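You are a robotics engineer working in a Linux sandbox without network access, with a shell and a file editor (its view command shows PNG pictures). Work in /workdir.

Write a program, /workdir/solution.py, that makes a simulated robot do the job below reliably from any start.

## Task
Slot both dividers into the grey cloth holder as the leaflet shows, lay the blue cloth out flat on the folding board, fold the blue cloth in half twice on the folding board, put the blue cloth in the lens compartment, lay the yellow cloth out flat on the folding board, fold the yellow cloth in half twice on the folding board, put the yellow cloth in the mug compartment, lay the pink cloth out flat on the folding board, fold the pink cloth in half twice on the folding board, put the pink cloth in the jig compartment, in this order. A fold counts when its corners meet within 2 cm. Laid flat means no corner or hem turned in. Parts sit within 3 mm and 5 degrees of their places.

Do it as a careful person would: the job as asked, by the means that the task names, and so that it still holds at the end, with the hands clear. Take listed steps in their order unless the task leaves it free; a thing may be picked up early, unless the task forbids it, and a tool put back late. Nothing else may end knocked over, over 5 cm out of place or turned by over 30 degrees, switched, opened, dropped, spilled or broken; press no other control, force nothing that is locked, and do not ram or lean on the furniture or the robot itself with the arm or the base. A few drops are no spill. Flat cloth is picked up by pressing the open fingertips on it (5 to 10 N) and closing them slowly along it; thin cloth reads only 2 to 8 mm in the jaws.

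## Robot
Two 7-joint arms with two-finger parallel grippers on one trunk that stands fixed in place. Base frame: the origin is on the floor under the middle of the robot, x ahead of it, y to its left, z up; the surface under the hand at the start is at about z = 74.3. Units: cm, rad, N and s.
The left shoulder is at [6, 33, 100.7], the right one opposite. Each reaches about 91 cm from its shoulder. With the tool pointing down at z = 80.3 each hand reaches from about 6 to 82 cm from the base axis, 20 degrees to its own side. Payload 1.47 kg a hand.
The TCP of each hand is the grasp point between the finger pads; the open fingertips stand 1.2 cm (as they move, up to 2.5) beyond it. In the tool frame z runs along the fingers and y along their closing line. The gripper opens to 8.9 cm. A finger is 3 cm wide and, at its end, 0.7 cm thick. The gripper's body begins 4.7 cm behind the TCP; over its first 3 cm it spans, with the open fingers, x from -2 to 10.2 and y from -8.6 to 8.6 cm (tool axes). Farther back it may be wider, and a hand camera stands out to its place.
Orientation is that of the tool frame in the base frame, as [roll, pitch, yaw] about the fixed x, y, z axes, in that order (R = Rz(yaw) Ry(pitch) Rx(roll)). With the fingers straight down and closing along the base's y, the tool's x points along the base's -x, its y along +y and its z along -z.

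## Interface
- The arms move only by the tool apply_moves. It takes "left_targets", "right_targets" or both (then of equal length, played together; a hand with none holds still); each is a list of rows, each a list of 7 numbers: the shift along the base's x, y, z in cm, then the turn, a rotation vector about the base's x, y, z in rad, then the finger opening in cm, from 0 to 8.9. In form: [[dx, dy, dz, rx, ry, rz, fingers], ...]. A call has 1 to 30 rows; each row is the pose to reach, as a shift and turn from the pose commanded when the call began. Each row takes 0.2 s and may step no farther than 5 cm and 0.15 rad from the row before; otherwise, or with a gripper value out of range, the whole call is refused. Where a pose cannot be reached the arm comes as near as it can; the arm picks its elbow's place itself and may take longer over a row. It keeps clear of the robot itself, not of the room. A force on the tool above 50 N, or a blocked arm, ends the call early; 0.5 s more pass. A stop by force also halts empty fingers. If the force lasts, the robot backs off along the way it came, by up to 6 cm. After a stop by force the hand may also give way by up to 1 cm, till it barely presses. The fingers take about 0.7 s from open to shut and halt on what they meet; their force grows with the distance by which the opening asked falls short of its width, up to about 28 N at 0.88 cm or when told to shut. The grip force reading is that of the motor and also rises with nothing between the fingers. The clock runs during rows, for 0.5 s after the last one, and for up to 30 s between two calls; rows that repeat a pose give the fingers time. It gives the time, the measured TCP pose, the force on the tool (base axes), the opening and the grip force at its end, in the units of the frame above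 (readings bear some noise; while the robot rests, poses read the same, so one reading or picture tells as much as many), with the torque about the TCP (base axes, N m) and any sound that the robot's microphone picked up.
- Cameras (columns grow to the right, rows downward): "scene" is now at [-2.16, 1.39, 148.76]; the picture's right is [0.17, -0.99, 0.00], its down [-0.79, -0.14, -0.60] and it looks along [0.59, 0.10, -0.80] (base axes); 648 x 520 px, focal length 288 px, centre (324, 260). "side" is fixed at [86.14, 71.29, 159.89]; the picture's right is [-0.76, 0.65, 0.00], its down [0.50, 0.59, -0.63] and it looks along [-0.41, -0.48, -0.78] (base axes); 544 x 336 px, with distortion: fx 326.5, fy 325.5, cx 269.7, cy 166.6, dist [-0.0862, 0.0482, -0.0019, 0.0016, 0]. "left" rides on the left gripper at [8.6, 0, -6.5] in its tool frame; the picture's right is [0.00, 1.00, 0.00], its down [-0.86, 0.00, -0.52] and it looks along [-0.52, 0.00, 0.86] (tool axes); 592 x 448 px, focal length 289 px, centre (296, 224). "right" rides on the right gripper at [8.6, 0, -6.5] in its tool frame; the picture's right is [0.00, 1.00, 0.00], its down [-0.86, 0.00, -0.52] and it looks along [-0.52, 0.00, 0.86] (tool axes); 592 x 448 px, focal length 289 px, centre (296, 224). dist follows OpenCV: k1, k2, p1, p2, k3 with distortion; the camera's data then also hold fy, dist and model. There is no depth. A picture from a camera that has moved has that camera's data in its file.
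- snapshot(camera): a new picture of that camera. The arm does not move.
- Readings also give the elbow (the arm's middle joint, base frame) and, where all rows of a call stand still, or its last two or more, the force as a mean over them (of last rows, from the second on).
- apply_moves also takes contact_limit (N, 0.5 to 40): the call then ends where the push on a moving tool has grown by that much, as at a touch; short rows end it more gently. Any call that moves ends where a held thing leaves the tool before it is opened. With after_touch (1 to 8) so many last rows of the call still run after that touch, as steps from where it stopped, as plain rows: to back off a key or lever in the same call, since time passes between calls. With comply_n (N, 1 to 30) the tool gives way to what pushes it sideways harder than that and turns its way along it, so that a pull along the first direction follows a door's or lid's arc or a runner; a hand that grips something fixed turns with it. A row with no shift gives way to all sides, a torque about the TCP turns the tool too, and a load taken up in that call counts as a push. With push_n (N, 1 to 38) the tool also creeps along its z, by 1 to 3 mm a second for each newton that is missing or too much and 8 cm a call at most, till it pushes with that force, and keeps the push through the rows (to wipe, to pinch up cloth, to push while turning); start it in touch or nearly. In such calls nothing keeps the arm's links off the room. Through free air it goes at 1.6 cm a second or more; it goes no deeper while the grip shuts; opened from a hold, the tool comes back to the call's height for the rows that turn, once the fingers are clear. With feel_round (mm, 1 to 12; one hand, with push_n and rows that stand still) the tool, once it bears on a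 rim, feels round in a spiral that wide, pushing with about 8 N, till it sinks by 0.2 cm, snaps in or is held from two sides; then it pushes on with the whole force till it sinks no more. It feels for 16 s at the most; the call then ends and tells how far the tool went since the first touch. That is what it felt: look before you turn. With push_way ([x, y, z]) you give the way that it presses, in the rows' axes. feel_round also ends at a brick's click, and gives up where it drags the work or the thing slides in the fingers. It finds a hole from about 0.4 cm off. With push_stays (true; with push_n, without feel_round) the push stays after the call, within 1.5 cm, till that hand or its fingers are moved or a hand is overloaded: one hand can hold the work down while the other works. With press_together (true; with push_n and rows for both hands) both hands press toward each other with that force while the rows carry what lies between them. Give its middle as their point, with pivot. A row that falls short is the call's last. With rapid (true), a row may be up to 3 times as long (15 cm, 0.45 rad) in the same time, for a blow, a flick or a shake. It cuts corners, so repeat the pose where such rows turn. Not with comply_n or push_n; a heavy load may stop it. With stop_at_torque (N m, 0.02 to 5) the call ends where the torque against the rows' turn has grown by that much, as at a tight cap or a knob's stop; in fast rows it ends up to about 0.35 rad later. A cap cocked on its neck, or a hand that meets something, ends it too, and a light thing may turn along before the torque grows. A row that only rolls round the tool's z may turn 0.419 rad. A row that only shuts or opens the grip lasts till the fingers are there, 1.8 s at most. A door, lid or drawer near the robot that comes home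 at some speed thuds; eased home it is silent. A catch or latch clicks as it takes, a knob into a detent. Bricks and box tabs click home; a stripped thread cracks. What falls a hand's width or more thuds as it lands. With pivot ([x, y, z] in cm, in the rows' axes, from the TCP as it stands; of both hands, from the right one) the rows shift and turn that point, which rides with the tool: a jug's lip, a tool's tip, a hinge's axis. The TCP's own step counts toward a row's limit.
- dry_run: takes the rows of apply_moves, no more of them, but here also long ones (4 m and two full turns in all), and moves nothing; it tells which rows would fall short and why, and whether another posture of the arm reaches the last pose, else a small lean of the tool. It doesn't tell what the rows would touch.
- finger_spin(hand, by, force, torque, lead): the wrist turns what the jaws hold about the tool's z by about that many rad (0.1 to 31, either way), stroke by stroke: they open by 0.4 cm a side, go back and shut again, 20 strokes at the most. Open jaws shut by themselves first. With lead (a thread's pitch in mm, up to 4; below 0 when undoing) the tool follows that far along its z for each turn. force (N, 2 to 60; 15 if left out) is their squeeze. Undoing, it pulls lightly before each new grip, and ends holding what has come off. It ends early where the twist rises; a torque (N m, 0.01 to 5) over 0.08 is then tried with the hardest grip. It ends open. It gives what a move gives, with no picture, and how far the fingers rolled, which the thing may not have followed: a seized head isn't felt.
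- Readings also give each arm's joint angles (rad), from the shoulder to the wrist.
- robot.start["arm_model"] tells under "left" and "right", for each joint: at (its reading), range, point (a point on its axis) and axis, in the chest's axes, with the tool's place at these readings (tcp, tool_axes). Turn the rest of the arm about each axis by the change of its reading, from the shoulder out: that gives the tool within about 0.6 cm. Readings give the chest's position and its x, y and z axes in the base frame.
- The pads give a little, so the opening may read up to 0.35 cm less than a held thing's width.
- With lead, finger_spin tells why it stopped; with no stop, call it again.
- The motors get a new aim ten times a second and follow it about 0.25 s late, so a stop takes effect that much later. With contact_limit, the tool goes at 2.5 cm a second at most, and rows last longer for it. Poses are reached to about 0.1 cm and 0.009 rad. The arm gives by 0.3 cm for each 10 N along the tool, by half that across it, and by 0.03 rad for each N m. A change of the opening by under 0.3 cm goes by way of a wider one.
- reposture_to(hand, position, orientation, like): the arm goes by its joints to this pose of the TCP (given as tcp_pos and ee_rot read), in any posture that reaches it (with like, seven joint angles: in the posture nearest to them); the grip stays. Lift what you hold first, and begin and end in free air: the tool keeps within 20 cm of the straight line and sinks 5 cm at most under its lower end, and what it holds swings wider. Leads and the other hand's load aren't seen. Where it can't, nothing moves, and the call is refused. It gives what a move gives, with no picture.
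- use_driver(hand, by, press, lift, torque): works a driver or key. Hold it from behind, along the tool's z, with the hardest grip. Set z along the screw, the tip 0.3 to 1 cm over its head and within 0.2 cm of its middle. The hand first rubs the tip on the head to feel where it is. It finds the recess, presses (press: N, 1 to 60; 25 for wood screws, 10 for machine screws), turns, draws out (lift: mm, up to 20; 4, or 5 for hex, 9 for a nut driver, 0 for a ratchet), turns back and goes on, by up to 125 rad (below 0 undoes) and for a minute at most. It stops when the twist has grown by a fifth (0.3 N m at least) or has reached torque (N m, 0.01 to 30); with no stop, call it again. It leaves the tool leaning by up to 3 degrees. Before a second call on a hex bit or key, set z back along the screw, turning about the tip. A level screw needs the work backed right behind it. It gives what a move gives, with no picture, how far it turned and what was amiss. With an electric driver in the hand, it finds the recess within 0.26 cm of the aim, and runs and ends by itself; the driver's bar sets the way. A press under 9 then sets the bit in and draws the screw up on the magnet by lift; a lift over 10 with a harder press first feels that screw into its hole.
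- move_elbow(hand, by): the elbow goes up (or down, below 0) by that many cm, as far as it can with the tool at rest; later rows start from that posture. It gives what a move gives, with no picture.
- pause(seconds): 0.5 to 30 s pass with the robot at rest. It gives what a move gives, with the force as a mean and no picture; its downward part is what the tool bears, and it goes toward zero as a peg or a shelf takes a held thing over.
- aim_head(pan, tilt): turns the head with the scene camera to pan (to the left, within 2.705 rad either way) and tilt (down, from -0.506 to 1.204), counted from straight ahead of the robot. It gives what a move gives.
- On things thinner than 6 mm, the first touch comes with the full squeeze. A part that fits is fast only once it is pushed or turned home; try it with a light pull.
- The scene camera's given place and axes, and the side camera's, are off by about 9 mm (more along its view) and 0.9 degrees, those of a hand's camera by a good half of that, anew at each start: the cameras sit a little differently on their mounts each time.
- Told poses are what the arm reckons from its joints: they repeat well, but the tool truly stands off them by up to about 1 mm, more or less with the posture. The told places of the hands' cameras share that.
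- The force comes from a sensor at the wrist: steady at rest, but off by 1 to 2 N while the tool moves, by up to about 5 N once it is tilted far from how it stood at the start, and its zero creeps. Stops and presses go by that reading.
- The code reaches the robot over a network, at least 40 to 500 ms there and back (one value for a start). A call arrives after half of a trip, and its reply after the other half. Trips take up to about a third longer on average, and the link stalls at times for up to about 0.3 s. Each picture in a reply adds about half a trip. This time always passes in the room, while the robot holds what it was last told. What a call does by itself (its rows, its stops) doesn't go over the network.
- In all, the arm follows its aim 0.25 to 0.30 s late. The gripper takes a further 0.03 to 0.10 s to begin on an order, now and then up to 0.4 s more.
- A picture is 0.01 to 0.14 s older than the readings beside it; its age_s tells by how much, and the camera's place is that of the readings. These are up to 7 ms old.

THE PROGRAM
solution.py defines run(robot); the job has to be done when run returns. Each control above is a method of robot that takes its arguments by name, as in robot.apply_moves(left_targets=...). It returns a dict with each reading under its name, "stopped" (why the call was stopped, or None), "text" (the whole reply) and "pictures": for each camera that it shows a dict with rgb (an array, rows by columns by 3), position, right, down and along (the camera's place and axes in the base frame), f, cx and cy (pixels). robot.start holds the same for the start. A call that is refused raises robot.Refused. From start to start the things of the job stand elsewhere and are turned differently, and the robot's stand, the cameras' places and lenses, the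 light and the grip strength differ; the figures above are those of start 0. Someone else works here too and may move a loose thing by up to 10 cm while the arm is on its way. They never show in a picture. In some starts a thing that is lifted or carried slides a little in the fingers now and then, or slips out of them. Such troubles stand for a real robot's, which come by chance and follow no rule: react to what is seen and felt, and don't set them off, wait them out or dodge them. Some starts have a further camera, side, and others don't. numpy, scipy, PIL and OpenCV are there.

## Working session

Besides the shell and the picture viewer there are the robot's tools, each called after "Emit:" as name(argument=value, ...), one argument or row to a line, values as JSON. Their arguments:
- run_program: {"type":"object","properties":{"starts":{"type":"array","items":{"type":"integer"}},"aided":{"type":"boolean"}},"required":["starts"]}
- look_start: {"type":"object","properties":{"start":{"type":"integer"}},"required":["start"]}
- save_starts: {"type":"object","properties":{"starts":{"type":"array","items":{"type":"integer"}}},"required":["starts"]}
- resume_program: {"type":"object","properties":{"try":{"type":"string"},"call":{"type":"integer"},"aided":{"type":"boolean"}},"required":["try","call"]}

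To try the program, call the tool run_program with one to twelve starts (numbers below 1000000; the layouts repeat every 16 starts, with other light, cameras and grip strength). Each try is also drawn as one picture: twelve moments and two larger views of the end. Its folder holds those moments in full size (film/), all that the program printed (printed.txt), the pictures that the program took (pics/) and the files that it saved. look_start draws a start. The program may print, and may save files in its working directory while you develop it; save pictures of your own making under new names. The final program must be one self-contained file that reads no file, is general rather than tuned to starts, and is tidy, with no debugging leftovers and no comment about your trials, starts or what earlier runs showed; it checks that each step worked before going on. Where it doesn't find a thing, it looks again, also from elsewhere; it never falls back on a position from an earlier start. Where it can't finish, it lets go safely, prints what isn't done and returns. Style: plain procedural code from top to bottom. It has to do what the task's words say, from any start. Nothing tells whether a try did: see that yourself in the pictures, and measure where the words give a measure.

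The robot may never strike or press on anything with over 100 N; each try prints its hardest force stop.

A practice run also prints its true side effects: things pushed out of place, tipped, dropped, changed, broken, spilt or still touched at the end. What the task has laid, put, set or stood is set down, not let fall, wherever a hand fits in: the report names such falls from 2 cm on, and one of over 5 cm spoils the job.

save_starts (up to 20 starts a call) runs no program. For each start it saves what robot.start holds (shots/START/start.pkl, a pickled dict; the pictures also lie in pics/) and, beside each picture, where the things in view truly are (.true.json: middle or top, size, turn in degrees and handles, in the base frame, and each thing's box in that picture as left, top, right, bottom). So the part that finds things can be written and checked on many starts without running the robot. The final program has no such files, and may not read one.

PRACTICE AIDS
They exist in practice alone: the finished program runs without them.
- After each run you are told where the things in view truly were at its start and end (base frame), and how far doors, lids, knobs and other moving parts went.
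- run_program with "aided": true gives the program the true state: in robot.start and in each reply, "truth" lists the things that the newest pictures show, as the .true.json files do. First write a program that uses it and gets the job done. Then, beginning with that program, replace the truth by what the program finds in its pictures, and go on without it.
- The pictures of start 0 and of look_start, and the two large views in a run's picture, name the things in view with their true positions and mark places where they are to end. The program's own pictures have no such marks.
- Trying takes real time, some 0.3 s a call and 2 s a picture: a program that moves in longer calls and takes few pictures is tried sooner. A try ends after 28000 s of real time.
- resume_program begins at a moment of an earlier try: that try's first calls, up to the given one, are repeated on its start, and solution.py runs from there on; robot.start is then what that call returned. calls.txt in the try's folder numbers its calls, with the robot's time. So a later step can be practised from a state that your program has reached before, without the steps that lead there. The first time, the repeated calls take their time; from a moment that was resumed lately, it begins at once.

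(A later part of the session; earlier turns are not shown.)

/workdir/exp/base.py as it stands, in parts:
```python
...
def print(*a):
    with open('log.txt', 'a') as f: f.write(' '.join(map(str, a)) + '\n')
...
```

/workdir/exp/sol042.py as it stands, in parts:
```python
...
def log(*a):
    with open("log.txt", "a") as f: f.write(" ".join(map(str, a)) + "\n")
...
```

```bash
cd /workdir && python3 - <<'E'
import glob,re
tot=0
for d in sorted(glob.glob('runs/048_*')+glob.glob('runs/050_*')+glob.glob('runs/045_*')):
    L=[l for l in open(d+'/log.txt') if ' t=' in l and ' o=' in l]
    for i,l in enumerate(L):
        if '[pinch>work_fingers]' in l:
            tot+=1
            h=re.search(r'\| (.) ',l).group(1); o,g=map(float,re.search(r'o=([\d.-]+) g=([\d.-]+)',l).groups())
            if g<15 or o<0.03 or o>0.55:
                nxt=[re.search(r'\| '+h+r' .*?o=([\d.-]+) g=([\d.-]+)',m).groups() for m in L[i+1:i+9] if '| '+h+' ' in m][:2]
                print(d[5:],l.split()[0],L[i-2].split()[1],h,o,g,'dt %.1f'%(float(re.search(r't=([\d.]+)',l).group(1))-float(re.search(r't=([\d.]+)',L[i-1]).group(1))),nxt, l.split('!!')[1][:80] if '!!' in l else '')
print(tot)
E
```

```text
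045_start100 #94 [grab>pinch] l 0.4 0.0 dt 3.2 [('0.0', '22.5'), ('0.0', '22.1')] 
045_start100 #110 [grab>pinch] l 0.45 0.5 dt 5.3 [('0.25', '28.4'), ('0.25', '27.9')] 
045_start100 #256 [grab>pinch] l 0.55 6.3 dt 3.2 [('0.53', '6.5'), ('0.53', '5.9')] 
045_start100 #273 [take_hem>pinch] r 0.85 26.0 dt 3.3 [('0.8', '24.5'), ('0.75', '24.4')] 
045_start100 #299 [take_hem>pinch] r 0.72 5.7 dt 2.8 [('0.28', '27.6'), ('0.28', '27.7')] 
045_start100 #423 [dump>pinch] r 1.05 27.4 dt 5.8 [] 
045_start101 #94 [grab>pinch] l 0.4 2.0 dt 4.3 [('0.29', '27.9'), ('0.29', '27.9')] 
045_start101 #110 [take_hem>pinch] r 0.92 28.3 dt 3.2 [('0.92', '27.5'), ('0.92', '27.0')] 
045_start101 #150 [take_hem>pinch] r 0.77 8.4 dt 3.1 [('0.35', '28.1'), ('0.35', '28.0')] 
045_start101 #153 [take_hem>pinch] l 0.59 22.3 dt 3.1 [('0.33', '27.6'), ('0.33', '28.2')] 
045_start101 #179 [take_hem>pinch] l 0.59 4.8 dt 3.1 [('0.24', '28.0'), ('0.24', '27.9')] 
045_start101 #212 [take_hem>pinch] r 0.84 12.0 dt 3.1 [('0.79', '10.4'), ('0.79', '11.1')] 
045_start105 #122 [grab>pinch] l 0.46 2.0 dt 4.1 [('0.3', '21.7'), ('0.3', '21.9')] 
045_start105 #164 [take_hem>pinch] r 0.57 3.2 dt 3.1 [('0.23', '22.1'), ('0.23', '21.9')] 
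045_start105 #251 [grab>pinch] l 0.68 6.8 dt 4.6 [('0.57', '4.1'), ('0.57', '4.2')] 
045_start105 #271 [take_hem>pinch] r 0.87 18.9 dt 3.1 [('0.87', '19.2'), ('0.87', '18.7')] 
045_start105 #297 [take_hem>pinch] r 0.91 21.8 dt 3.0 [('0.91', '21.8'), ('0.91', '22.0')] 
045_start105 #333 [take_hem>pinch] r 0.65 2.4 dt 3.1 [('0.23', '22.5'), ('0.23', '21.4')] 
045_start105 #359 [take_hem>pinch] r 0.65 4.0 dt 3.1 [('0.23', '21.7'), ('0.23', '21.9')] 
045_start105 #362 [take_hem>pinch] l 0.57 2.6 dt 3.1 [('0.23', '22.2'), ('0.23', '21.6')] 
045_start105 #473 [dump>pinch] r 1.22 22.4 dt 4.5 [] 
045_start106 #94 [grab>pinch] l 0.78 11.2 dt 4.5 [('0.3', '27.7'), ('0.3', '27.8')] 
045_start106 #136 [take_hem>pinch] r 0.81 8.4 dt 3.1 [('0.0', '22.0'), ('0.0', '21.8')] 
045_start106 #285 [grab>pinch] l 0.44 8.8 dt 4.5 [('0.41', '7.1'), ('0.41', '7.5')] 
045_start106 #389 [take_hem>pinch] r 0.59 5.5 dt 3.0 [('0.22', '27.9'), ('0.22', '28.4')] 
045_start106 #479 [grab>pinch] l 1.04 17.1 dt 3.7 [('0.96', '27.4'), ('0.96', '28.3')] 
045_start106 #505 [take_hem>pinch] r 0.63 5.1 dt 3.0 [('0.22', '27.9'), ('0.22', '27.5')] 
045_start106 #534 [take_hem>pinch] l 0.48 3.2 dt 3.0 [('0.22', '28.2'), ('0.22', '28.1')] 
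045_start109 #95 [grab>pinch] l 0.75 3.1 dt 5.0 [('0.31', '16.8'), ('0.31', '16.5')] 
045_start109 #122 [take_hem>pinch] r 0.27 6.5 dt 2.8 [('0.27', '6.7'), ('0.27', '7.1')] 
045_start109 #125 [take_hem>pinch] l 0.95 3.6 dt 2.4 [('0.37', '11.9'), ('0.37', '11.6')]  left hand out of reach, approached as far as the arm can: row 9 (row 9: the arm
045_start109 #158 [take_hem>pinch] r 0.27 4.3 dt 2.8 [('0.27', '4.2'), ('0.27', '4.3')] 
045_start109 #184 [take_hem>pinch] r 0.27 3.7 dt 2.8 [('0.27', '3.8'), ('0.27', '3.7')] 
045_start109 #187 [take_hem>pinch] l 0.95 27.7 dt 2.8 [('0.95', '28.3'), ('0.95', '28.2')] 
045_start109 #210 [take_hem>pinch] r 0.31 4.2 dt 2.8 [('0.27', '4.1'), ('0.27', '4.0')] 
045_start109 #213 [take_hem>pinch] l 0.27 4.3 dt 2.8 [('0.27', '4.5'), ('0.27', '4.4')]  left hand out of reach, approached as far as the arm can: row 11 (row 11: the a
045_start109 #327 [grab>pinch] l 0.82 16.8 dt 3.6 [('0.71', '14.9'), ('0.71', '15.5')] 
045_start109 #344 [take_hem>pinch] r 0.31 3.4 dt 2.8 [('0.24', '28.4'), ('0.24', '27.9')] 
045_start109 #347 [take_hem>pinch] l 0.24 5.7 dt 2.8 [('0.24', '6.2'), ('0.24', '6.0')] 
045_start109 #388 [take_hem>pinch] r 0.31 3.5 dt 2.8 [('0.27', '2.9'), ('0.27', '2.9')] 
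045_start109 #414 [take_hem>pinch] r 0.27 3.2 dt 2.8 [('0.27', '2.8'), ('0.27', '3.3')] 
045_start109 #417 [take_hem>pinch] l 0.48 5.6 dt 2.8 [('0.41', '3.7'), ('0.41', '3.7')] 
045_start109 #460 [take_hem>pinch] l 0.44 3.6 dt 2.8 [('0.24', '27.9'), ('0.24', '27.4')] 
045_start109 #560 [grab>pinch] l 0.44 0.2 dt 9.8 [('0.2', '25.2'), ('0.2', '25.6')] 
045_start109 #577 [take_hem>pinch] r 0.48 2.5 dt 2.8 [('0.24', '28.3'), ('0.24', '28.6')] 
045_start109 #580 [take_hem>pinch] l 0.27 4.6 dt 3.0 [('0.27', '4.8'), ('0.27', '4.6')]  left hand out of reach, approached as far as the arm can: row 11 (row 11: the a
045_start109 #613 [take_hem>pinch] r 0.27 6.8 dt 2.8 [('0.27', '6.7'), ('0.31', '6.4')] 
045_start109 #616 [take_hem>pinch] l 0.27 4.4 dt 2.8 [('0.27', '4.0'), ('0.27', '4.2')] 
045_start110 #94 [grab>pinch] l 0.38 2.4 dt 4.8 [('0.26', '23.7'), ('0.26', '24.1')] 
045_start110 #110 [take_hem>pinch] r 0.48 4.6 dt 3.1 [('0.45', '3.7'), ('0.45', '3.3')] 
045_start110 #113 [take_hem>pinch] l 0.83 8.8 dt 3.2 [('0.26', '23.8'), ('0.26', '23.8')] 
045_start110 #136 [take_hem>pinch] r 0.67 7.1 dt 3.2 [('0.35', '24.4'), ('0.35', '24.0')] 
045_start110 #139 [take_hem>pinch] l 0.8 10.3 dt 3.4 [('0.8', '10.4'), ('0.8', '10.6')] 
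045_start110 #175 [take_hem>pinch] l 0.48 2.3 dt 3.2 [('0.26', '23.7'), ('0.26', '23.6')] 
045_start110 #198 [take_hem>pinch] r 0.77 10.2 dt 3.2 [('0.29', '24.5'), ('0.29', '24.4')] 
045_start111 #94 [grab>pinch] l 0.31 4.5 dt 4.7 [('0.31', '3.6'), ('0.31', '4.3')] 
045_start111 #120 [take_hem>pinch] r 0.56 2.6 dt 2.9 [('0.25', '26.9'), ('0.25', '27.5')] 
045_start111 #146 [take_hem>pinch] r 0.53 3.3 dt 3.0 [('0.25', '27.2'), ('0.25', '26.9')] 
045_start111 #231 [grab>pinch] l 0.56 5.3 dt 3.3 [('0.31', '26.6'), ('0.31', '27.7')] 
045_start111 #386 [dump>pinch] r 0.78 9.6 dt 10.7 [] 
045_start96 #94 [grab>pinch] l 0.43 7.7 dt 3.1 [('0.4', '7.6'), ('0.4', '7.1')] 
045_start96 #110 [take_hem>pinch] r 0.4 4.1 dt 2.9 [('0.4', '3.3'), ('0.4', '3.8')] 
045_start96 #136 [take_hem>pinch] r 0.68 13.9 dt 2.9 [('0.5', '27.7'), ('0.5', '27.8')] 
045_start96 #139 [take_hem>pinch] l 0.29 10.7 dt 3.4 [('0.29', '10.9'), ('0.29', '11.1')] 
045_start96 #182 [take_hem>pinch] r 0.4 3.8 dt 2.9 [('0.4', '3.3'), ('0.4', '3.8')] 
045_start96 #185 [take_hem>pinch] l 0.58 12.8 dt 2.8 [('0.47', '28.1'), ('0.47', '28.3')] 
045_start96 #214 [take_hem>pinch] r 0.36 4.8 dt 2.9 [('0.36', '4.9'), ('0.36', '4.4')] 
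045_start96 #217 [take_hem>pinch] l 0.5 6.2 dt 2.9 [('0.5', '5.8'), ('0.5', '5.7')] 
045_start96 #253 [dump>pinch] r 0.4 5.2 dt 10.7 [] 
045_start97 #95 [grab>pinch] l 0.28 6.5 dt 4.8 [('0.28', '6.5'), ('0.28', '6.6')] 
045_start97 #129 [take_hem>pinch] r 0.39 3.8 dt 3.2 [('0.25', '27.5'), ('0.25', '27.8')] 
045_start97 #132 [take_hem>pinch] l 0.64 23.5 dt 3.1 [('0.28', '13.0'), ('0.28', '13.0')] 
045_start97 #158 [take_hem>pinch] l 0.81 13.9 dt 3.1 [('0.25', '28.1'), ('0.25', '27.8')] 
045_start97 #241 [grab>pinch] l 0.48 4.0 dt 4.8 [('0.25', '27.7'), ('0.25', '27.8')] 
045_start97 #258 [take_hem>pinch] r 0.76 10.6 dt 3.2 [('0.31', '27.7'), ('0.31', '27.8')] 
045_start97 #284 [take_hem>pinch] r 0.53 5.2 dt 3.1 [('0.45', '3.7'), ('0.45', '3.6')] 
045_start98 #94 [grab>pinch] l 0.41 6.0 dt 4.6 [('0.27', '3.8'), ('0.32', '4.0')] 
045_start98 #111 [take_hem>pinch] r 0.51 5.9 dt 2.9 [('0.43', '3.0'), ('0.43', '3.3')] 
045_start98 #114 [take_hem>pinch] l 0.49 3.7 dt 2.9 [('0.27', '27.9'), ('0.27', '27.5')] 
045_start98 #137 [take_hem>pinch] r 0.73 12.3 dt 2.9 [('0.27', '27.4'), ('0.27', '27.8')] 
045_start98 #140 [take_hem>pinch] l 0.51 4.2 dt 2.9 [('0.35', '27.9'), ('0.35', '28.0')] 
045_start98 #182 [take_hem>pinch] l 0.35 3.4 dt 3.0 [('0.24', '28.5'), ('0.24', '28.0')] 
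045_start98 #218 [take_hem>pinch] l 0.59 5.9 dt 3.0 [('0.24', '27.5'), ('0.24', '28.1')] 
048_start128 #94 [grab>pinch] l 0.64 5.9 dt 8.1 [('0.4', '28.1'), ('0.4', '27.6')] 
048_start128 #109 [take_hem>pinch] r 0.44 3.9 dt 3.0 [('0.44', '2.9'), ('0.44', '3.1')] 
048_start128 #149 [take_hem>pinch] l 0.36 2.6 dt 3.1 [('0.2', '28.3'), ('0.2', '27.8')] 
048_start128 #183 [take_hem>pinch] r 0.64 9.0 dt 3.0 [('0.44', '3.0'), ('0.44', '3.4')] 
048_start128 #186 [take_hem>pinch] l 0.48 5.7 dt 3.0 [('0.28', '28.1'), ('0.28', '27.8')] 
048_start128 #220 [take_hem>pinch] r 0.48 3.8 dt 3.0 [('0.2', '27.9'), ('0.2', '28.1')] 
048_start128 #223 [take_hem>pinch] l 0.48 5.0 dt 3.0 [('0.44', '3.8'), ('0.44', '4.1')] 
048_start128 #257 [take_hem>pinch] r 0.84 27.0 dt 3.6 [('0.84', '26.5'), ('0.84', '26.6')] 
048_start128 #260 [take_hem>pinch] l 0.56 5.3 dt 3.0 [('0.32', '28.3'), ('0.32', '27.9')] 
048_start128 #293 [dump>pinch] r 0.28 11.0 dt 4.1 [('0.28', '10.3'), ('0.28', '10.3')] 
048_start128 #321 [take_hem>pinch] r 0.8 10.3 dt 3.0 [('0.28', '27.7'), ('0.28', '27.7')] 
048_start128 #372 [take_hem>pinch] l 0.56 5.4 dt 3.0 [('0.32', '27.9'), ('0.32', '27.8')] 
048_start128 #417 [take_hem>pinch] r 0.76 10.1 dt 3.1 [('0.24', '28.1'), ('0.24', '28.0')] 
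048_start128 #420 [take_hem>pinch] l 0.4 3.0 dt 3.1 [('0.24', '27.7'), ('0.24', '28.0')] 
048_start128 #530 [take_hem>pinch] r 0.44 4.1 dt 3.1 [('0.24', '27.4'), ('0.24', '27.9')] 
048_start130 #94 [grab>pinch] l 1.02 25.3 dt 4.2 [('0.96', '23.3'), ('0.96', '23.1')] 
048_start130 #147 [take_hem>pinch] r 0.29 4.2 dt 2.9 [('0.29', '3.7'), ('0.29', '2.9')] 
048_start130 #266 [take_hem>pinch] r 0.67 11.6 dt 2.8 [('0.26', '27.0'), ('0.26', '26.8')] 
048_start130 #317 [take_hem>pinch] l 0.29 5.0 dt 2.8 [('0.29', '4.5'), ('0.29', '4.5')] 
048_start130 #380 [dump>pinch] r 0.7 21.9 dt 4.8 [('0.61', '18.1'), ('0.61', '17.8')] 
048_start130 #393 [grab>pinch] l 0.32 4.0 dt 8.6 [('0.29', '3.1'), ('0.29', '2.8')] 
048_start131 #94 [grab>pinch] l 0.39 10.6 dt 8.1 [('0.39', '9.8'), ('0.39', '10.0')] 
048_start131 #119 [take_hem>pinch] r 0.33 3.2 dt 3.0 [('0.27', '3.2'), ('0.27', '3.7')] 
048_start131 #122 [take_hem>pinch] l 0.27 7.2 dt 3.0 [('0.27', '7.4'), ('0.27', '7.5')] 
048_start131 #156 [take_hem>pinch] r 0.33 3.6 dt 2.9 [('0.27', '3.5'), ('0.27', '3.2')] 
048_start131 #159 [take_hem>pinch] l 0.27 7.5 dt 2.9 [('0.27', '7.0'), ('0.27', '7.4')] 
048_start131 #203 [take_hem>pinch] r 0.27 5.2 dt 2.9 [('0.27', '5.4'), ('0.27', '5.1')] 
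048_start131 #206 [take_hem>pinch] l 0.27 3.2 dt 2.9 [('0.24', '28.1'), ('0.24', '28.1')] 
048_start131 #323 [grab>pinch] l 0.0 22.7 dt 8.3 [('0.0', '22.6'), ('4.53', '0.0')] 
048_start131 #333 [grab>pinch] l 0.39 6.0 dt 9.2 [('0.36', '5.4'), ('0.36', '5.5')] 
048_start131 #396 [take_hem>pinch] r 0.75 14.9 dt 3.0 [('0.39', '4.6'), ('0.39', '4.1')] 
048_start131 #399 [take_hem>pinch] l 0.33 4.0 dt 2.9 [('0.21', '28.4'), ('0.21', '27.9')] 
048_start131 #444 [take_hem>pinch] r 0.45 3.1 dt 2.9 [('0.24', '28.1')] 
048_start131 #447 [take_hem>pinch] l 0.0 22.6 dt 2.9 [('0.0', '23.2'), ('3.99', '0.1')] 
048_start131 #451 [take_hem>pinch] l 0.81 25.6 dt 3.0 [('0.81', '25.3'), ('0.81', '25.3')] 
048_start131 #486 [take_hem>pinch] r 0.27 6.0 dt 2.9 [('0.27', '6.0'), ('0.27', '6.0')] 
048_start131 #489 [take_hem>pinch] l 0.36 4.9 dt 3.0 [('0.36', '4.8'), ('0.36', '5.0')] 
048_start131 #523 [dump>pinch] r 0.24 4.0 dt 8.7 [('0.24', '4.6'), ('0.24', '4.0')] 
048_start131 #598 [take_hem>pinch] r 0.27 5.4 dt 2.9 [('0.27', '4.1'), ('0.27', '4.8')] 
048_start131 #601 [take_hem>pinch] l 0.27 3.9 dt 2.9 [('0.27', '3.8'), ('0.27', '3.3')] 
048_start132 #147 [take_hem>pinch] r 0.44 3.6 dt 2.9 [('0.24', '27.7'), ('0.24', '27.5')] 
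048_start132 #259 [grab>pinch] l 0.0 23.2 dt 3.3 [('0.0', '22.7'), ('4.44', '0.1')] 
048_start132 #273 [grab>pinch] l 0.32 3.3 dt 9.2 [('0.2', '27.8'), ('0.2', '28.2')] 
048_start132 #292 [take_hem>pinch] l 0.65 2.9 dt 2.8 [('0.24', '28.0'), ('0.24', '27.9')] 
048_start132 #327 [take_hem>pinch] r 0.65 2.7 dt 3.0 [('0.24', '28.0'), ('0.24', '27.4')] 
048_start132 #330 [take_hem>pinch] l 0.41 2.3 dt 2.9 [('0.24', '28.8'), ('0.24', '27.9')] 
048_start132 #436 [grab>pinch] l 0.27 10.4 dt 13.9 [('0.27', '10.2'), ('0.27', '10.9')] 
048_start132 #462 [take_hem>pinch] r 0.53 3.0 dt 2.9 [('0.24', '28.2'), ('0.24', '28.1')] 
048_start132 #499 [take_hem>pinch] r 0.53 3.5 dt 2.9 [('0.24', '28.1'), ('0.24', '28.2')] 
048_start132 #502 [take_hem>pinch] l 0.41 3.3 dt 2.9 [('0.24', '27.8'), ('0.24', '28.2')] 
048_start132 #560 [take_hem>pinch] l 0.41 2.3 dt 2.9 [('0.24', '28.2'), ('0.24', '27.8')] 
048_start133 #150 [take_hem>pinch] l 0.53 2.5 dt 3.1 [('0.24', '22.3'), ('0.24', '21.9')] 
048_start133 #279 [grab>pinch] l 0.68 8.9 dt 8.1 [('0.48', '21.9'), ('0.48', '22.2')] 
048_start133 #294 [take_hem>pinch] r 0.59 6.0 dt 3.1 [('0.33', '22.2'), ('0.33', '21.9')] 
048_start133 #358 [take_hem>pinch] r 0.73 8.7 dt 3.1 [('0.33', '22.5'), ('0.33', '22.4')] 
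048_start133 #361 [take_hem>pinch] l 0.4 2.5 dt 3.1 [('0.24', '22.3'), ('0.24', '21.9')] 
048_start133 #398 [take_hem>pinch] l 0.64 3.3 dt 3.1 [('0.2', '21.8'), ('0.2', '21.9')] 
048_start133 #468 [grab>pinch] l 0.55 1.9 dt 8.5 [('0.24', '22.1'), ('0.24', '22.1')] 
048_start133 #503 [take_hem>pinch] l 0.59 2.5 dt 3.1 [('0.0', '16.7'), ('0.0', '16.9')] 
048_start133 #546 [take_hem>pinch] r 0.79 8.7 dt 3.1 [('0.53', '3.0'), ('0.53', '3.0')] 
048_start133 #549 [take_hem>pinch] l 0.48 2.6 dt 3.1 [('0.33', '21.7'), ('0.33', '21.7')] 
048_start133 #597 [take_hem>pinch] l 0.44 2.1 dt 3.0 [('0.24', '21.4'), ('0.24', '21.9')] 
048_start135 #121 [take_hem>pinch] r 0.36 2.8 dt 3.1 [('0.24', '24.8'), ('0.24', '25.1')] 
048_start135 #124 [take_hem>pinch] l 0.32 2.9 dt 3.0 [('0.24', '25.1'), ('0.24', '24.2')] 
048_start135 #158 [take_hem>pinch] r 0.36 3.3 dt 3.1 [('0.24', '24.9'), ('0.24', '25.1')] 
048_start135 #161 [take_hem>pinch] l 0.32 2.6 dt 3.1 [('0.28', '2.8'), ('0.28', '2.3')] 
048_start135 #254 [grab>pinch] l 0.28 3.9 dt 8.1 [('0.24', '3.4'), ('0.24', '2.5')] 
048_start135 #308 [take_hem>pinch] r 0.84 10.4 dt 3.0 [('0.8', '10.0'), ('0.8', '9.7')] 
048_start135 #356 [take_hem>pinch] r 0.32 3.0 dt 3.1 [('0.24', '25.4'), ('0.24', '25.1')] 
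048_start135 #359 [take_hem>pinch] l 0.32 2.9 dt 3.0 [('0.24', '24.8'), ('0.24', '25.3')] 
048_start135 #394 [take_hem>pinch] r 0.32 3.2 dt 3.1 [('0.28', '2.8'), ('0.28', '2.7')] 
048_start135 #528 [take_hem>pinch] r 0.28 4.2 dt 3.1 [('0.28', '4.1'), ('0.28', '3.8')] 
048_start135 #565 [take_hem>pinch] r 0.32 2.9 dt 3.1 [('0.28', '2.8'), ('0.28', '3.7')] 
048_start135 #568 [take_hem>pinch] l 0.36 2.5 dt 3.1 [('0.24', '25.1'), ('0.24', '24.8')] 
048_start136 #251 [grab>pinch] l 0.64 6.1 dt 8.1 [('0.23', '27.9'), ('0.23', '28.0')] 
048_start136 #303 [take_hem>pinch] r 0.36 3.1 dt 3.1 [('0.23', '27.8'), ('0.23', '27.9')] 
048_start136 #306 [take_hem>pinch] l 0.33 3.4 dt 3.1 [('0.23', '27.7'), ('0.23', '27.6')] 
048_start136 #437 [grab>pinch] l 0.33 3.0 dt 9.5 [('0.23', '28.0'), ('0.23', '28.0')] 
048_start136 #465 [take_hem>pinch] l 0.44 3.0 dt 3.1 [('0.23', '27.5'), ('0.23', '28.5')] 
048_start136 #503 [take_hem>pinch] l 0.96 27.9 dt 3.6 [('0.96', '28.1'), ('0.96', '27.5')] 
048_start137 #94 [grab>pinch] l 0.49 6.1 dt 8.1 [('0.43', '4.9'), ('0.43', '4.5')] 
048_start137 #109 [take_hem>pinch] r 0.32 3.1 dt 2.9 [('0.23', '24.1'), ('0.23', '24.1')] 
048_start137 #112 [take_hem>pinch] l 0.35 2.5 dt 2.9 [('0.23', '23.9'), ('0.23', '24.0')] 
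048_start137 #150 [take_hem>pinch] l 0.52 2.9 dt 2.8 [('0.23', '24.4'), ('0.23', '23.7')] 
048_start137 #278 [take_hem>pinch] l 0.43 2.8 dt 2.8 [('0.23', '23.9'), ('0.23', '24.2')] 
< truncated lines 169-209 >
...', '0.0')] 
050_start161 #264 [take_hem>pinch] r 0.0 18.7 dt 3.0 [('0.0', '19.3'), ('4.0', '0.1')] 
050_start161 #268 [take_hem>pinch] r 0.0 19.5 dt 3.0 [('0.0', '19.1'), ('0.0', '19.4')] 
050_start161 #299 [take_hem>pinch] r 0.68 8.2 dt 3.1 [] 
050_start161 #302 [take_hem>pinch] l 0.0 0.1 dt 3.0 [('0.0', '0.0'), ('4.0', '0.0')] 
050_start161 #306 [take_hem>pinch] l 0.0 19.9 dt 2.9 [('0.0', '19.7'), ('0.0', '19.3')] 
050_start161 #354 [take_hem>pinch] l 0.77 9.7 dt 2.9 [('0.24', '24.2'), ('0.24', '24.2')] 
050_start161 #399 [take_hem>pinch] l 0.77 8.7 dt 2.9 [('0.27', '23.9'), ('0.27', '23.8')] 
050_start161 #431 [take_hem>pinch] r 0.44 2.7 dt 2.9 [('0.24', '23.6'), ('0.24', '23.4')] 
050_start161 #434 [take_hem>pinch] l 0.48 4.0 dt 2.9 [('0.24', '24.0'), ('0.2', '23.5')] 
050_start161 #483 [take_hem>pinch] r 0.8 23.4 dt 3.0 [('0.27', '23.6'), ('0.27', '23.6')] 
050_start161 #486 [take_hem>pinch] l 0.59 2.3 dt 3.0 [('0.24', '24.1'), ('0.24', '23.3')] 
050_start161 #528 [take_hem>pinch] r 0.44 2.6 dt 3.0 [('0.24', '23.8'), ('0.24', '23.7')] 
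050_start161 #563 [take_hem>pinch] r 0.44 2.8 dt 3.0 [('0.24', '23.5'), ('0.24', '23.7')] 
050_start161 #566 [take_hem>pinch] l 0.53 2.9 dt 3.0 [('0.24', '23.8'), ('0.24', '23.5')] 
050_start161 #608 [take_hem>pinch] r 0.41 3.1 dt 3.0 [('0.24', '24.0'), ('0.24', '24.1')] 
050_start161 #611 [take_hem>pinch] l 0.56 3.2 dt 3.0 [('0.24', '24.0'), ('0.24', '24.1')] 
050_start162 #42 [grab>pinch] l 1.0 26.6 dt 4.0 [('0.96', '26.1'), ('0.96', '25.8')] 
050_start162 #61 [take_hem>pinch] l 0.3 5.9 dt 2.8 [('0.3', '5.2'), ('0.3', '5.6')] 
050_start162 #93 [take_hem>pinch] r 0.33 3.3 dt 2.8 [('0.22', '27.9'), ('0.22', '28.0')] 
050_start162 #96 [take_hem>pinch] l 0.3 5.8 dt 2.8 [('0.3', '5.8'), ('0.3', '6.2')] 
050_start162 #188 [lift_out>pinch] r 0.78 17.8 dt 4.2 [('0.78', '17.0'), ('0.78', '16.8')] 
050_start162 #212 [hook>pinch] r 0.41 4.9 dt 3.5 [('0.3', '28.3'), ('0.3', '27.7')] 
050_start162 #233 [hook>pinch] r 0.85 20.3 dt 3.4 [('0.48', '28.0'), ('0.48', '28.4')] 
050_start162 #283 [take_hem>pinch] r 0.85 23.0 dt 2.8 [('0.48', '27.6'), ('0.48', '27.6')] 
050_start162 #286 [take_hem>pinch] l 0.22 7.8 dt 2.8 [('0.22', '6.6'), ('0.22', '6.6')] 
050_start162 #332 [take_hem>pinch] r 0.85 16.2 dt 2.8 [('0.78', '14.6'), ('0.78', '13.9')] 
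050_start162 #335 [take_hem>pinch] l 0.59 7.8 dt 2.8 [('0.3', '28.4'), ('0.3', '27.9')] 
050_start162 #367 [take_hem>pinch] r 0.44 7.4 dt 2.8 [('0.44', '6.6'), ('0.44', '6.3')] 
050_start162 #370 [take_hem>pinch] l 0.59 22.8 dt 2.8 [('0.52', '19.6'), ('0.52', '19.0')] 
050_start162 #416 [take_hem>pinch] r 0.22 11.2 dt 2.8 [('0.22', '11.1'), ('0.22', '11.2')] 
050_start162 #419 [take_hem>pinch] l 0.3 5.4 dt 2.8 [('0.22', '4.6'), ('0.22', '5.3')] 
050_start162 #451 [take_hem>pinch] r 0.63 8.0 dt 2.8 [('0.37', '28.1'), ('0.37', '28.2')] 
050_start162 #454 [take_hem>pinch] l 0.3 5.0 dt 2.8 [('0.3', '4.8'), ('0.3', '4.9')] 
050_start162 #502 [take_hem>pinch] r 0.37 5.6 dt 2.8 [('0.33', '5.5'), ('0.33', '5.5')] 
050_start162 #505 [take_hem>pinch] l 0.33 6.5 dt 2.9 [('0.3', '6.1'), ('0.3', '5.0')] 
050_start162 #537 [take_hem>pinch] r 0.33 3.5 dt 2.8 [('0.33', '3.4'), ('0.33', '3.3')] 
050_start162 #540 [take_hem>pinch] l 0.33 4.2 dt 2.8 [('0.33', '3.4'), ('0.33', '2.7')] 
050_start162 #589 [take_hem>pinch] r 0.89 21.0 dt 2.8 [('0.85', '20.5'), ('0.85', '20.5')] 
050_start162 #592 [take_hem>pinch] l 0.3 5.0 dt 2.8 [('0.3', '5.3'), ('0.3', '5.3')] 
050_start164 #61 [take_hem>pinch] l 0.88 21.2 dt 3.4 [('0.84', '20.6'), ('0.84', '20.6')] 
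050_start164 #93 [take_hem>pinch] r 0.27 4.4 dt 3.0 [('0.27', '4.3'), ('0.27', '4.0')] 
050_start164 #96 [take_hem>pinch] l 0.27 4.0 dt 3.0 [('0.27', '3.8'), ('0.27', '3.6')] 
050_start164 #162 [take_hem>pinch] l 0.27 6.5 dt 2.9 [('0.27', '5.8'), ('0.27', '5.3')] 
050_start164 #194 [take_hem>pinch] r 0.27 3.9 dt 3.0 [('0.27', '3.5'), ('0.27', '3.5')] 
050_start164 #197 [take_hem>pinch] l 0.27 6.5 dt 3.0 [('0.27', '5.8'), ('0.27', '5.9')] 
050_start164 #270 [hook>pinch] r 0.84 15.2 dt 3.6 [('0.76', '13.7'), ('0.76', '13.1')] 
050_start164 #319 [take_hem>pinch] l 0.27 4.9 dt 3.0 [('0.27', '5.1'), ('0.27', '5.3')] 
050_start164 #351 [take_hem>pinch] r 0.36 2.9 dt 2.9 [('0.23', '27.9'), ('0.23', '27.5')] 
050_start164 #444 [lift_out>pinch] r 0.92 27.6 dt 3.3 [('0.84', '25.7'), ('0.84', '25.8')] 
050_start164 #497 [take_hem>pinch] r 0.92 27.1 dt 3.5 [('0.92', '28.4'), ('0.88', '27.6')] 
050_start164 #500 [take_hem>pinch] l 0.36 7.2 dt 2.9 [('0.27', '5.5'), ('0.27', '5.5')] 
050_start164 #532 [take_hem>pinch] r 1.01 22.7 dt 3.0 [('1.01', '22.8'), ('1.01', '22.7')] 
050_start164 #581 [take_hem>pinch] r 0.48 4.6 dt 3.0 [('0.4', '3.3'), ('0.4', '3.6')] 
050_start164 #584 [take_hem>pinch] l 0.32 6.3 dt 3.0 [('0.32', '6.6'), ('0.32', '5.8')] 
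050_start164 #624 [hook>pinch] r 0.44 3.8 dt 3.5 [('0.21', '28.2'), ('0.21', '27.8')] 
050_start165 #57 [take_hem>pinch] r 0.29 4.9 dt 3.1 [('0.29', '5.1'), ('0.29', '5.0')] 
050_start165 #60 [take_hem>pinch] l 0.29 9.0 dt 3.1 [('0.29', '9.7'), ('0.29', '9.6')] 
050_start165 #95 [take_hem>pinch] l 0.29 2.9 dt 3.2 [('0.29', '3.0'), ('0.29', '2.9')] 
050_start165 #170 [hook>pinch] l 0.89 26.4 dt 4.2 [('0.89', '26.3'), ('0.89', '25.9')] 
050_start165 #201 [take_hem>pinch] r 0.36 9.7 dt 3.1 [('0.32', '8.7'), ('0.32', '9.0')] 
050_start165 #204 [take_hem>pinch] l 0.6 14.8 dt 3.1 [('0.53', '27.5'), ('0.53', '27.6')] 
050_start165 #239 [take_hem>pinch] l 0.48 7.8 dt 3.1 [('0.43', '8.3'), ('0.48', '7.7')] 
050_start165 #271 [take_hem>pinch] r 0.48 5.5 dt 3.1 [('0.29', '28.2'), ('0.29', '27.6')] 
050_start165 #309 [take_hem>pinch] l 0.29 8.6 dt 3.1 [('0.29', '8.1'), ('0.29', '8.2')] 
050_start165 #357 [take_hem>pinch] r 0.36 3.0 dt 3.1 [('0.24', '28.3'), ('0.24', '28.2')] 
050_start165 #360 [take_hem>pinch] l 0.29 5.0 dt 3.1 [('0.29', '4.0'), ('0.29', '4.2')] 
050_start165 #409 [take_hem>pinch] r 0.29 4.2 dt 3.1 [('0.29', '4.0'), ('0.29', '3.7')] 
050_start165 #412 [take_hem>pinch] l 0.29 3.4 dt 3.1 [('0.29', '3.4'), ('0.29', '3.4')] 
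050_start165 #447 [take_hem>pinch] l 0.29 3.9 dt 3.1 [('0.24', '3.2'), ('0.2', '27.7')] 
050_start165 #489 [take_hem>pinch] r 0.29 4.9 dt 3.1 [('0.29', '4.3'), ('0.29', '4.8')] 
050_start165 #492 [take_hem>pinch] l 0.29 3.8 dt 3.1 [('0.29', '3.4'), ('0.29', '3.8')] 
050_start165 #524 [take_hem>pinch] r 0.29 5.5 dt 3.2 [('0.29', '5.7'), ('0.29', '5.2')] 
050_start165 #527 [take_hem>pinch] l 0.32 3.7 dt 3.1 [('0.29', '3.5'), ('0.29', '3.8')] 
050_start165 #572 [take_hem>pinch] l 0.24 4.6 dt 3.1 [('0.24', '4.9'), ('0.24', '4.7')] 
050_start166 #74 [take_hem>pinch] r 0.33 3.1 dt 3.1 [('0.29', '3.5'), ('0.29', '3.1')] 
050_start166 #109 [take_hem>pinch] r 0.92 27.8 dt 3.1 [('0.92', '27.9'), ('0.92', '27.7')] 
050_start166 #112 [take_hem>pinch] l 0.35 2.6 dt 3.0 [('0.24', '28.1'), ('0.24', '27.1')] 
050_start166 #201 [lift_out>pinch] r 0.73 9.7 dt 8.2 [('0.33', '27.8'), ('0.33', '28.1')] 
050_start166 #280 [grab>pinch] l 0.53 5.6 dt 9.2 [('0.24', '28.1'), ('0.24', '27.8')] 
050_start166 #301 [grab>pinch] l 0.48 5.1 dt 9.2 [('0.24', '28.3'), ('0.24', '28.0')] 
050_start166 #316 [take_hem>pinch] r 0.0 22.4 dt 3.0 [('0.0', '23.0'), ('4.0', '0.0')] 
050_start166 #323 [take_hem>pinch] l 0.84 8.9 dt 3.1 [('0.33', '28.0'), ('0.35', '28.1')] 
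050_start166 #369 [take_hem>pinch] r 0.64 4.9 dt 3.1 [('0.29', '28.3'), ('0.29', '27.8')] 
050_start166 #434 [take_hem>pinch] r 0.55 3.8 dt 3.0 [('0.53', '3.3'), ('0.53', '2.6')] 
050_start166 #472 [take_hem>pinch] l 0.44 5.0 dt 3.1 [('0.44', '4.3'), ('0.44', '4.4')] 
050_start166 #528 [take_hem>pinch] r 0.48 3.6 dt 3.0 [('0.33', '27.8'), ('0.33', '27.8')] 
050_start166 #531 [take_hem>pinch] l 0.79 25.5 dt 3.1 [('0.77', '24.2'), ('0.77', '24.0')] 
050_start166 #586 [take_hem>pinch] r 0.64 6.3 dt 3.0 [('0.29', '27.7'), ('0.29', '28.3')] 
050_start166 #589 [take_hem>pinch] l 0.33 4.7 dt 3.1 [('0.33', '4.5'), ('0.33', '4.0')] 
050_start167 #42 [grab>pinch] l 0.35 3.6 dt 9.5 [('0.32', '3.1'), ('0.23', '27.3')] 
050_start167 #104 [take_hem>pinch] r 0.32 2.8 dt 3.2 [('0.23', '28.0'), ('0.23', '28.3')] 
050_start167 #155 [hook>pinch] r 0.0 20.7 dt 3.9 [('0.0', '20.5'), ('5.6', '0.0')] 
050_start167 #209 [take_hem>pinch] r 0.29 3.6 dt 3.2 [('0.29', '4.1'), ('0.29', '4.7')] 
050_start167 #306 [hook>pinch] r 0.84 24.2 dt 3.8 [('0.32', '9.7'), ('0.32', '10.1')] 
050_start167 #331 [take_hem>pinch] r 0.35 3.4 dt 3.2 [('0.23', '28.2'), ('0.23', '28.4')] 
050_start167 #369 [take_hem>pinch] l 0.32 2.9 dt 3.1 [('0.23', '27.6'), ('0.23', '28.2')] 
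050_start167 #411 [take_hem>pinch] r 0.84 26.6 dt 3.1 [('0.84', '25.4'), ('0.84', '25.7')] 
050_start167 #446 [take_hem>pinch] r 0.32 3.0 dt 3.1 [('0.29', '2.7'), ('0.29', '3.0')] 
050_start167 #539 [lift_out>pinch] r 0.81 15.4 dt 4.9 [('0.64', '11.6'), ('0.64', '11.4')] 
050_start169 #95 [take_hem>pinch] l 1.0 20.7 dt 2.9 [('1.0', '21.6'), ('1.0', '20.7')] 
050_start169 #168 [hook>pinch] l 0.85 6.4 dt 3.4 [('0.28', '23.4'), ('0.33', '23.7')] 
050_start169 #191 [hook>pinch] l 0.0 13.9 dt 3.5 [('0.0', '14.5'), ('5.65', '0.0')] 
050_start169 #213 [take_hem>pinch] l 0.6 4.2 dt 2.9 [('0.25', '23.6'), ('0.25', '23.9')] 
050_start169 #275 [take_hem>pinch] l 0.53 2.8 dt 3.0 [('0.25', '23.9'), ('0.25', '23.6')] 
050_start169 #307 [take_hem>pinch] r 0.68 2.4 dt 2.8 [('0.25', '21.1'), ('0.25', '20.7')] 
050_start169 #310 [take_hem>pinch] l 0.72 2.7 dt 3.0 [('0.25', '20.6'), ('0.25', '20.8')] 
050_start169 #358 [hook>pinch] l 0.0 9.8 dt 3.5 [('0.0', '10.4'), ('5.6', '0.0')] 
050_start169 #412 [take_hem>pinch] r 0.8 8.2 dt 2.9 [('0.8', '8.2'), ('0.8', '7.6')] 
050_start169 #515 [take_hem>pinch] r 0.8 7.4 dt 2.9 [('0.4', '24.1'), ('0.4', '23.7')] 
050_start169 #518 [take_hem>pinch] l 0.72 5.7 dt 2.9 [('0.55', '2.6'), ('0.55', '2.3')] 
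050_start169 #550 [take_hem>pinch] r 1.05 23.1 dt 3.4 [('1.05', '22.3'), ('1.05', '22.5')] 
050_start169 #553 [take_hem>pinch] l 0.75 7.5 dt 2.9 [('0.72', '6.5'), ('0.72', '6.5')] 
050_start169 #601 [take_hem>pinch] r 0.6 4.2 dt 2.9 [('0.2', '23.8'), ('0.2', '24.3')] 
050_start169 #604 [take_hem>pinch] l 0.85 9.8 dt 2.9 [('0.28', '24.0'), ('0.28', '24.0')] 
050_start169 #652 [take_hem>pinch] r 0.88 10.1 dt 2.9 [('0.28', '23.8'), ('0.28', '23.7')] 
050_start169 #655 [take_hem>pinch] l 0.68 2.7 dt 2.9 [('0.68', '2.6'), ('0.68', '2.2')] 
050_start170 #42 [grab>pinch] l 0.38 5.0 dt 9.1 [('0.32', '3.3'), ('0.32', '3.5')] 
050_start170 #60 [take_hem>pinch] l 0.8 12.2 dt 2.9 [('0.26', '27.9'), ('0.26', '27.7')] 
050_start170 #201 [take_hem>pinch] r 0.45 4.8 dt 2.9 [('0.26', '28.0'), ('0.26', '28.2')] 
050_start170 #236 [take_hem>pinch] r 0.9 27.0 dt 2.9 [('0.9', '26.8'), ('0.9', '26.7')] 
050_start170 #239 [take_hem>pinch] l 0.9 26.6 dt 3.4 [('0.8', '24.4'), ('0.8', '24.7')] 
050_start170 #303 [take_hem>pinch] r 0.58 6.0 dt 2.9 [('0.48', '4.3'), ('0.48', '4.3')] 
050_start170 #306 [take_hem>pinch] l 0.8 16.7 dt 2.9 [('0.77', '15.1'), ('0.77', '14.7')] 
050_start170 #346 [hook>pinch] l 0.83 11.8 dt 3.5 [('0.77', '9.9'), ('0.77', '10.2')] 
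050_start170 #365 [take_hem>pinch] r 0.83 13.0 dt 2.9 [] 
050_start170 #368 [take_hem>pinch] l 0.0 22.8 dt 2.9 [('0.0', '22.5'), ('4.0', '0.0')] 
050_start170 #372 [take_hem>pinch] l 0.0 0.1 dt 2.9 [('0.0', '0.0'), ('0.0', '0.1')] 
050_start170 #386 [take_hem>pinch] r 0.48 5.6 dt 2.9 [('0.29', '27.8'), ('0.29', '28.1')] 
050_start170 #389 [take_hem>pinch] l 0.67 10.2 dt 2.8 [('0.16', '27.5'), ('0.16', '28.2')] 
050_start170 #470 [take_hem>pinch] r 0.93 27.7 dt 2.8 [('0.9', '28.0'), ('0.9', '28.3')] 
050_start170 #473 [take_hem>pinch] l 0.51 6.7 dt 2.8 [('0.48', '6.0'), ('0.48', '6.2')] 
050_start170 #521 [take_hem>pinch] r 0.48 6.7 dt 2.9 [('0.29', '28.0'), ('0.29', '28.0')] 
050_start170 #524 [take_hem>pinch] l 0.58 6.0 dt 3.0 [('0.48', '3.1'), ('0.48', '3.4')] 
050_start170 #556 [take_hem>pinch] r 0.58 4.7 dt 2.9 [('0.0', '22.3'), ('0.0', '22.8')] 
050_start170 #559 [take_hem>pinch] l 0.8 26.5 dt 2.8 [('0.0', '0.0'), ('0.0', '0.0')] 
050_start170 #615 [take_hem>pinch] r 0.61 6.9 dt 2.8 [('0.0', '22.4'), ('0.0', '22.3')] 
050_start170 #618 [take_hem>pinch] l 0.48 7.1 dt 2.9 [('0.26', '28.0'), ('0.26', '28.3')] 
050_start173 #65 [take_hem>pinch] r 0.43 4.0 dt 2.9 [('0.43', '2.3'), ('0.43', '2.9')] 
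050_start173 #159 [take_hem>pinch] l 0.78 7.8 dt 2.9 [('0.0', '19.0'), ('0.0', '18.5')] 
050_start173 #203 [take_hem>pinch] l 0.31 12.6 dt 3.5 [('0.28', '11.9'), ('0.28', '12.7')] 
050_start173 #248 [take_hem>pinch] l 0.43 2.7 dt 3.0 [('0.28', '28.1'), ('0.28', '27.5')] 
050_start173 #290 [take_hem>pinch] r 0.59 7.7 dt 2.9 [('0.25', '28.3'), ('0.25', '27.5')] 
050_start173 #341 [hook>pinch] r 0.0 22.8 dt 3.5 [('0.0', '22.7'), ('5.61', '0.1')] 
050_start173 #363 [take_hem>pinch] l 0.53 3.1 dt 2.9 [('0.25', '27.3'), ('0.25', '28.2')] 
050_start173 #549 [lift_out>pinch] r 0.78 6.5 dt 9.1 [('0.78', '6.5'), ('0.78', '6.1')] 
050_start173 #571 [hook>pinch] r 0.68 3.1 dt 3.5 [('0.37', '27.8'), ('0.37', '28.6')] 
050_start173 #592 [hook>pinch] r 0.84 10.4 dt 3.6 [('0.59', '3.6'), ('0.59', '3.6')] 
050_start173 #615 [take_hem>pinch] r 0.59 5.5 dt 3.0 [('0.28', '27.5'), ('0.28', '28.3')] 
050_start173 #618 [take_hem>pinch] l 0.71 6.3 dt 2.9 [('0.28', '27.6'), ('0.28', '27.3')] 
050_start174 #42 [grab>pinch] l 0.56 2.4 dt 8.4 [('0.32', '26.0'), ('0.32', '26.0')] 
050_start174 #67 [take_hem>pinch] r 0.64 4.2 dt 2.8 [('0.24', '25.5'), ('0.24', '26.4')] 
050_start174 #102 [take_hem>pinch] r 0.48 3.7 dt 2.9 [('0.24', '26.1'), ('0.24', '26.1')] 
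050_start174 #222 [take_hem>pinch] r 0.72 7.1 dt 2.9 [('0.0', '21.5'), ('0.0', '21.1')] 
050_start174 #266 [take_hem>pinch] r 0.92 23.5 dt 2.8 [('0.92', '23.4'), ('0.92', '23.6')] 
050_start174 #269 [take_hem>pinch] l 0.52 4.0 dt 2.8 [('0.32', '25.7'), ('0.32', '26.0')] 
050_start174 #321 [take_hem>pinch] l 0.64 3.8 dt 2.9 [('0.6', '3.2'), ('0.6', '3.4')] 
050_start174 #356 [take_hem>pinch] l 0.8 22.7 dt 3.4 [('0.64', '19.2'), ('0.64', '18.9')] 
050_start174 #405 [take_hem>pinch] r 0.4 2.5 dt 2.8 [('0.24', '26.1'), ('0.24', '26.3')] 
050_start174 #408 [take_hem>pinch] l 0.76 9.1 dt 2.8 [('0.28', '25.4'), ('0.28', '25.8')] 
050_start174 #491 [hook>pinch] l 0.64 4.4 dt 3.4 [('0.24', '26.0'), ('0.24', '26.1')] 
050_start174 #541 [take_hem>pinch] r 0.72 8.7 dt 3.0 [('0.24', '26.2'), ('0.24', '26.0')] 
050_start174 #592 [hook>pinch] l 0.0 21.7 dt 3.4 [('0.0', '20.7'), ('5.6', '0.0')] 
050_start174 #596 [hook>pinch] l 0.0 21.6 dt 3.4 [('0.0', '21.0'), ('5.64', '0.0')] 
050_start175 #195 [lift_out>pinch] r 0.56 3.7 dt 8.5 [('0.28', '27.8'), ('0.28', '27.9')] 
050_start175 #239 [hook>pinch] l 0.72 4.8 dt 3.7 [('0.28', '28.1'), ('0.28', '27.4')] 
050_start175 #270 [take_hem>pinch] r 0.96 28.7 dt 3.7 [('0.96', '27.4'), ('0.96', '28.2')] 
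050_start175 #273 [take_hem>pinch] l 0.84 25.9 dt 3.7 [('0.8', '25.5'), ('0.24', '9.8')] 
050_start175 #322 [take_hem>pinch] r 0.28 12.4 dt 3.1 [('0.28', '13.3'), ('0.28', '13.3')] 
633
```

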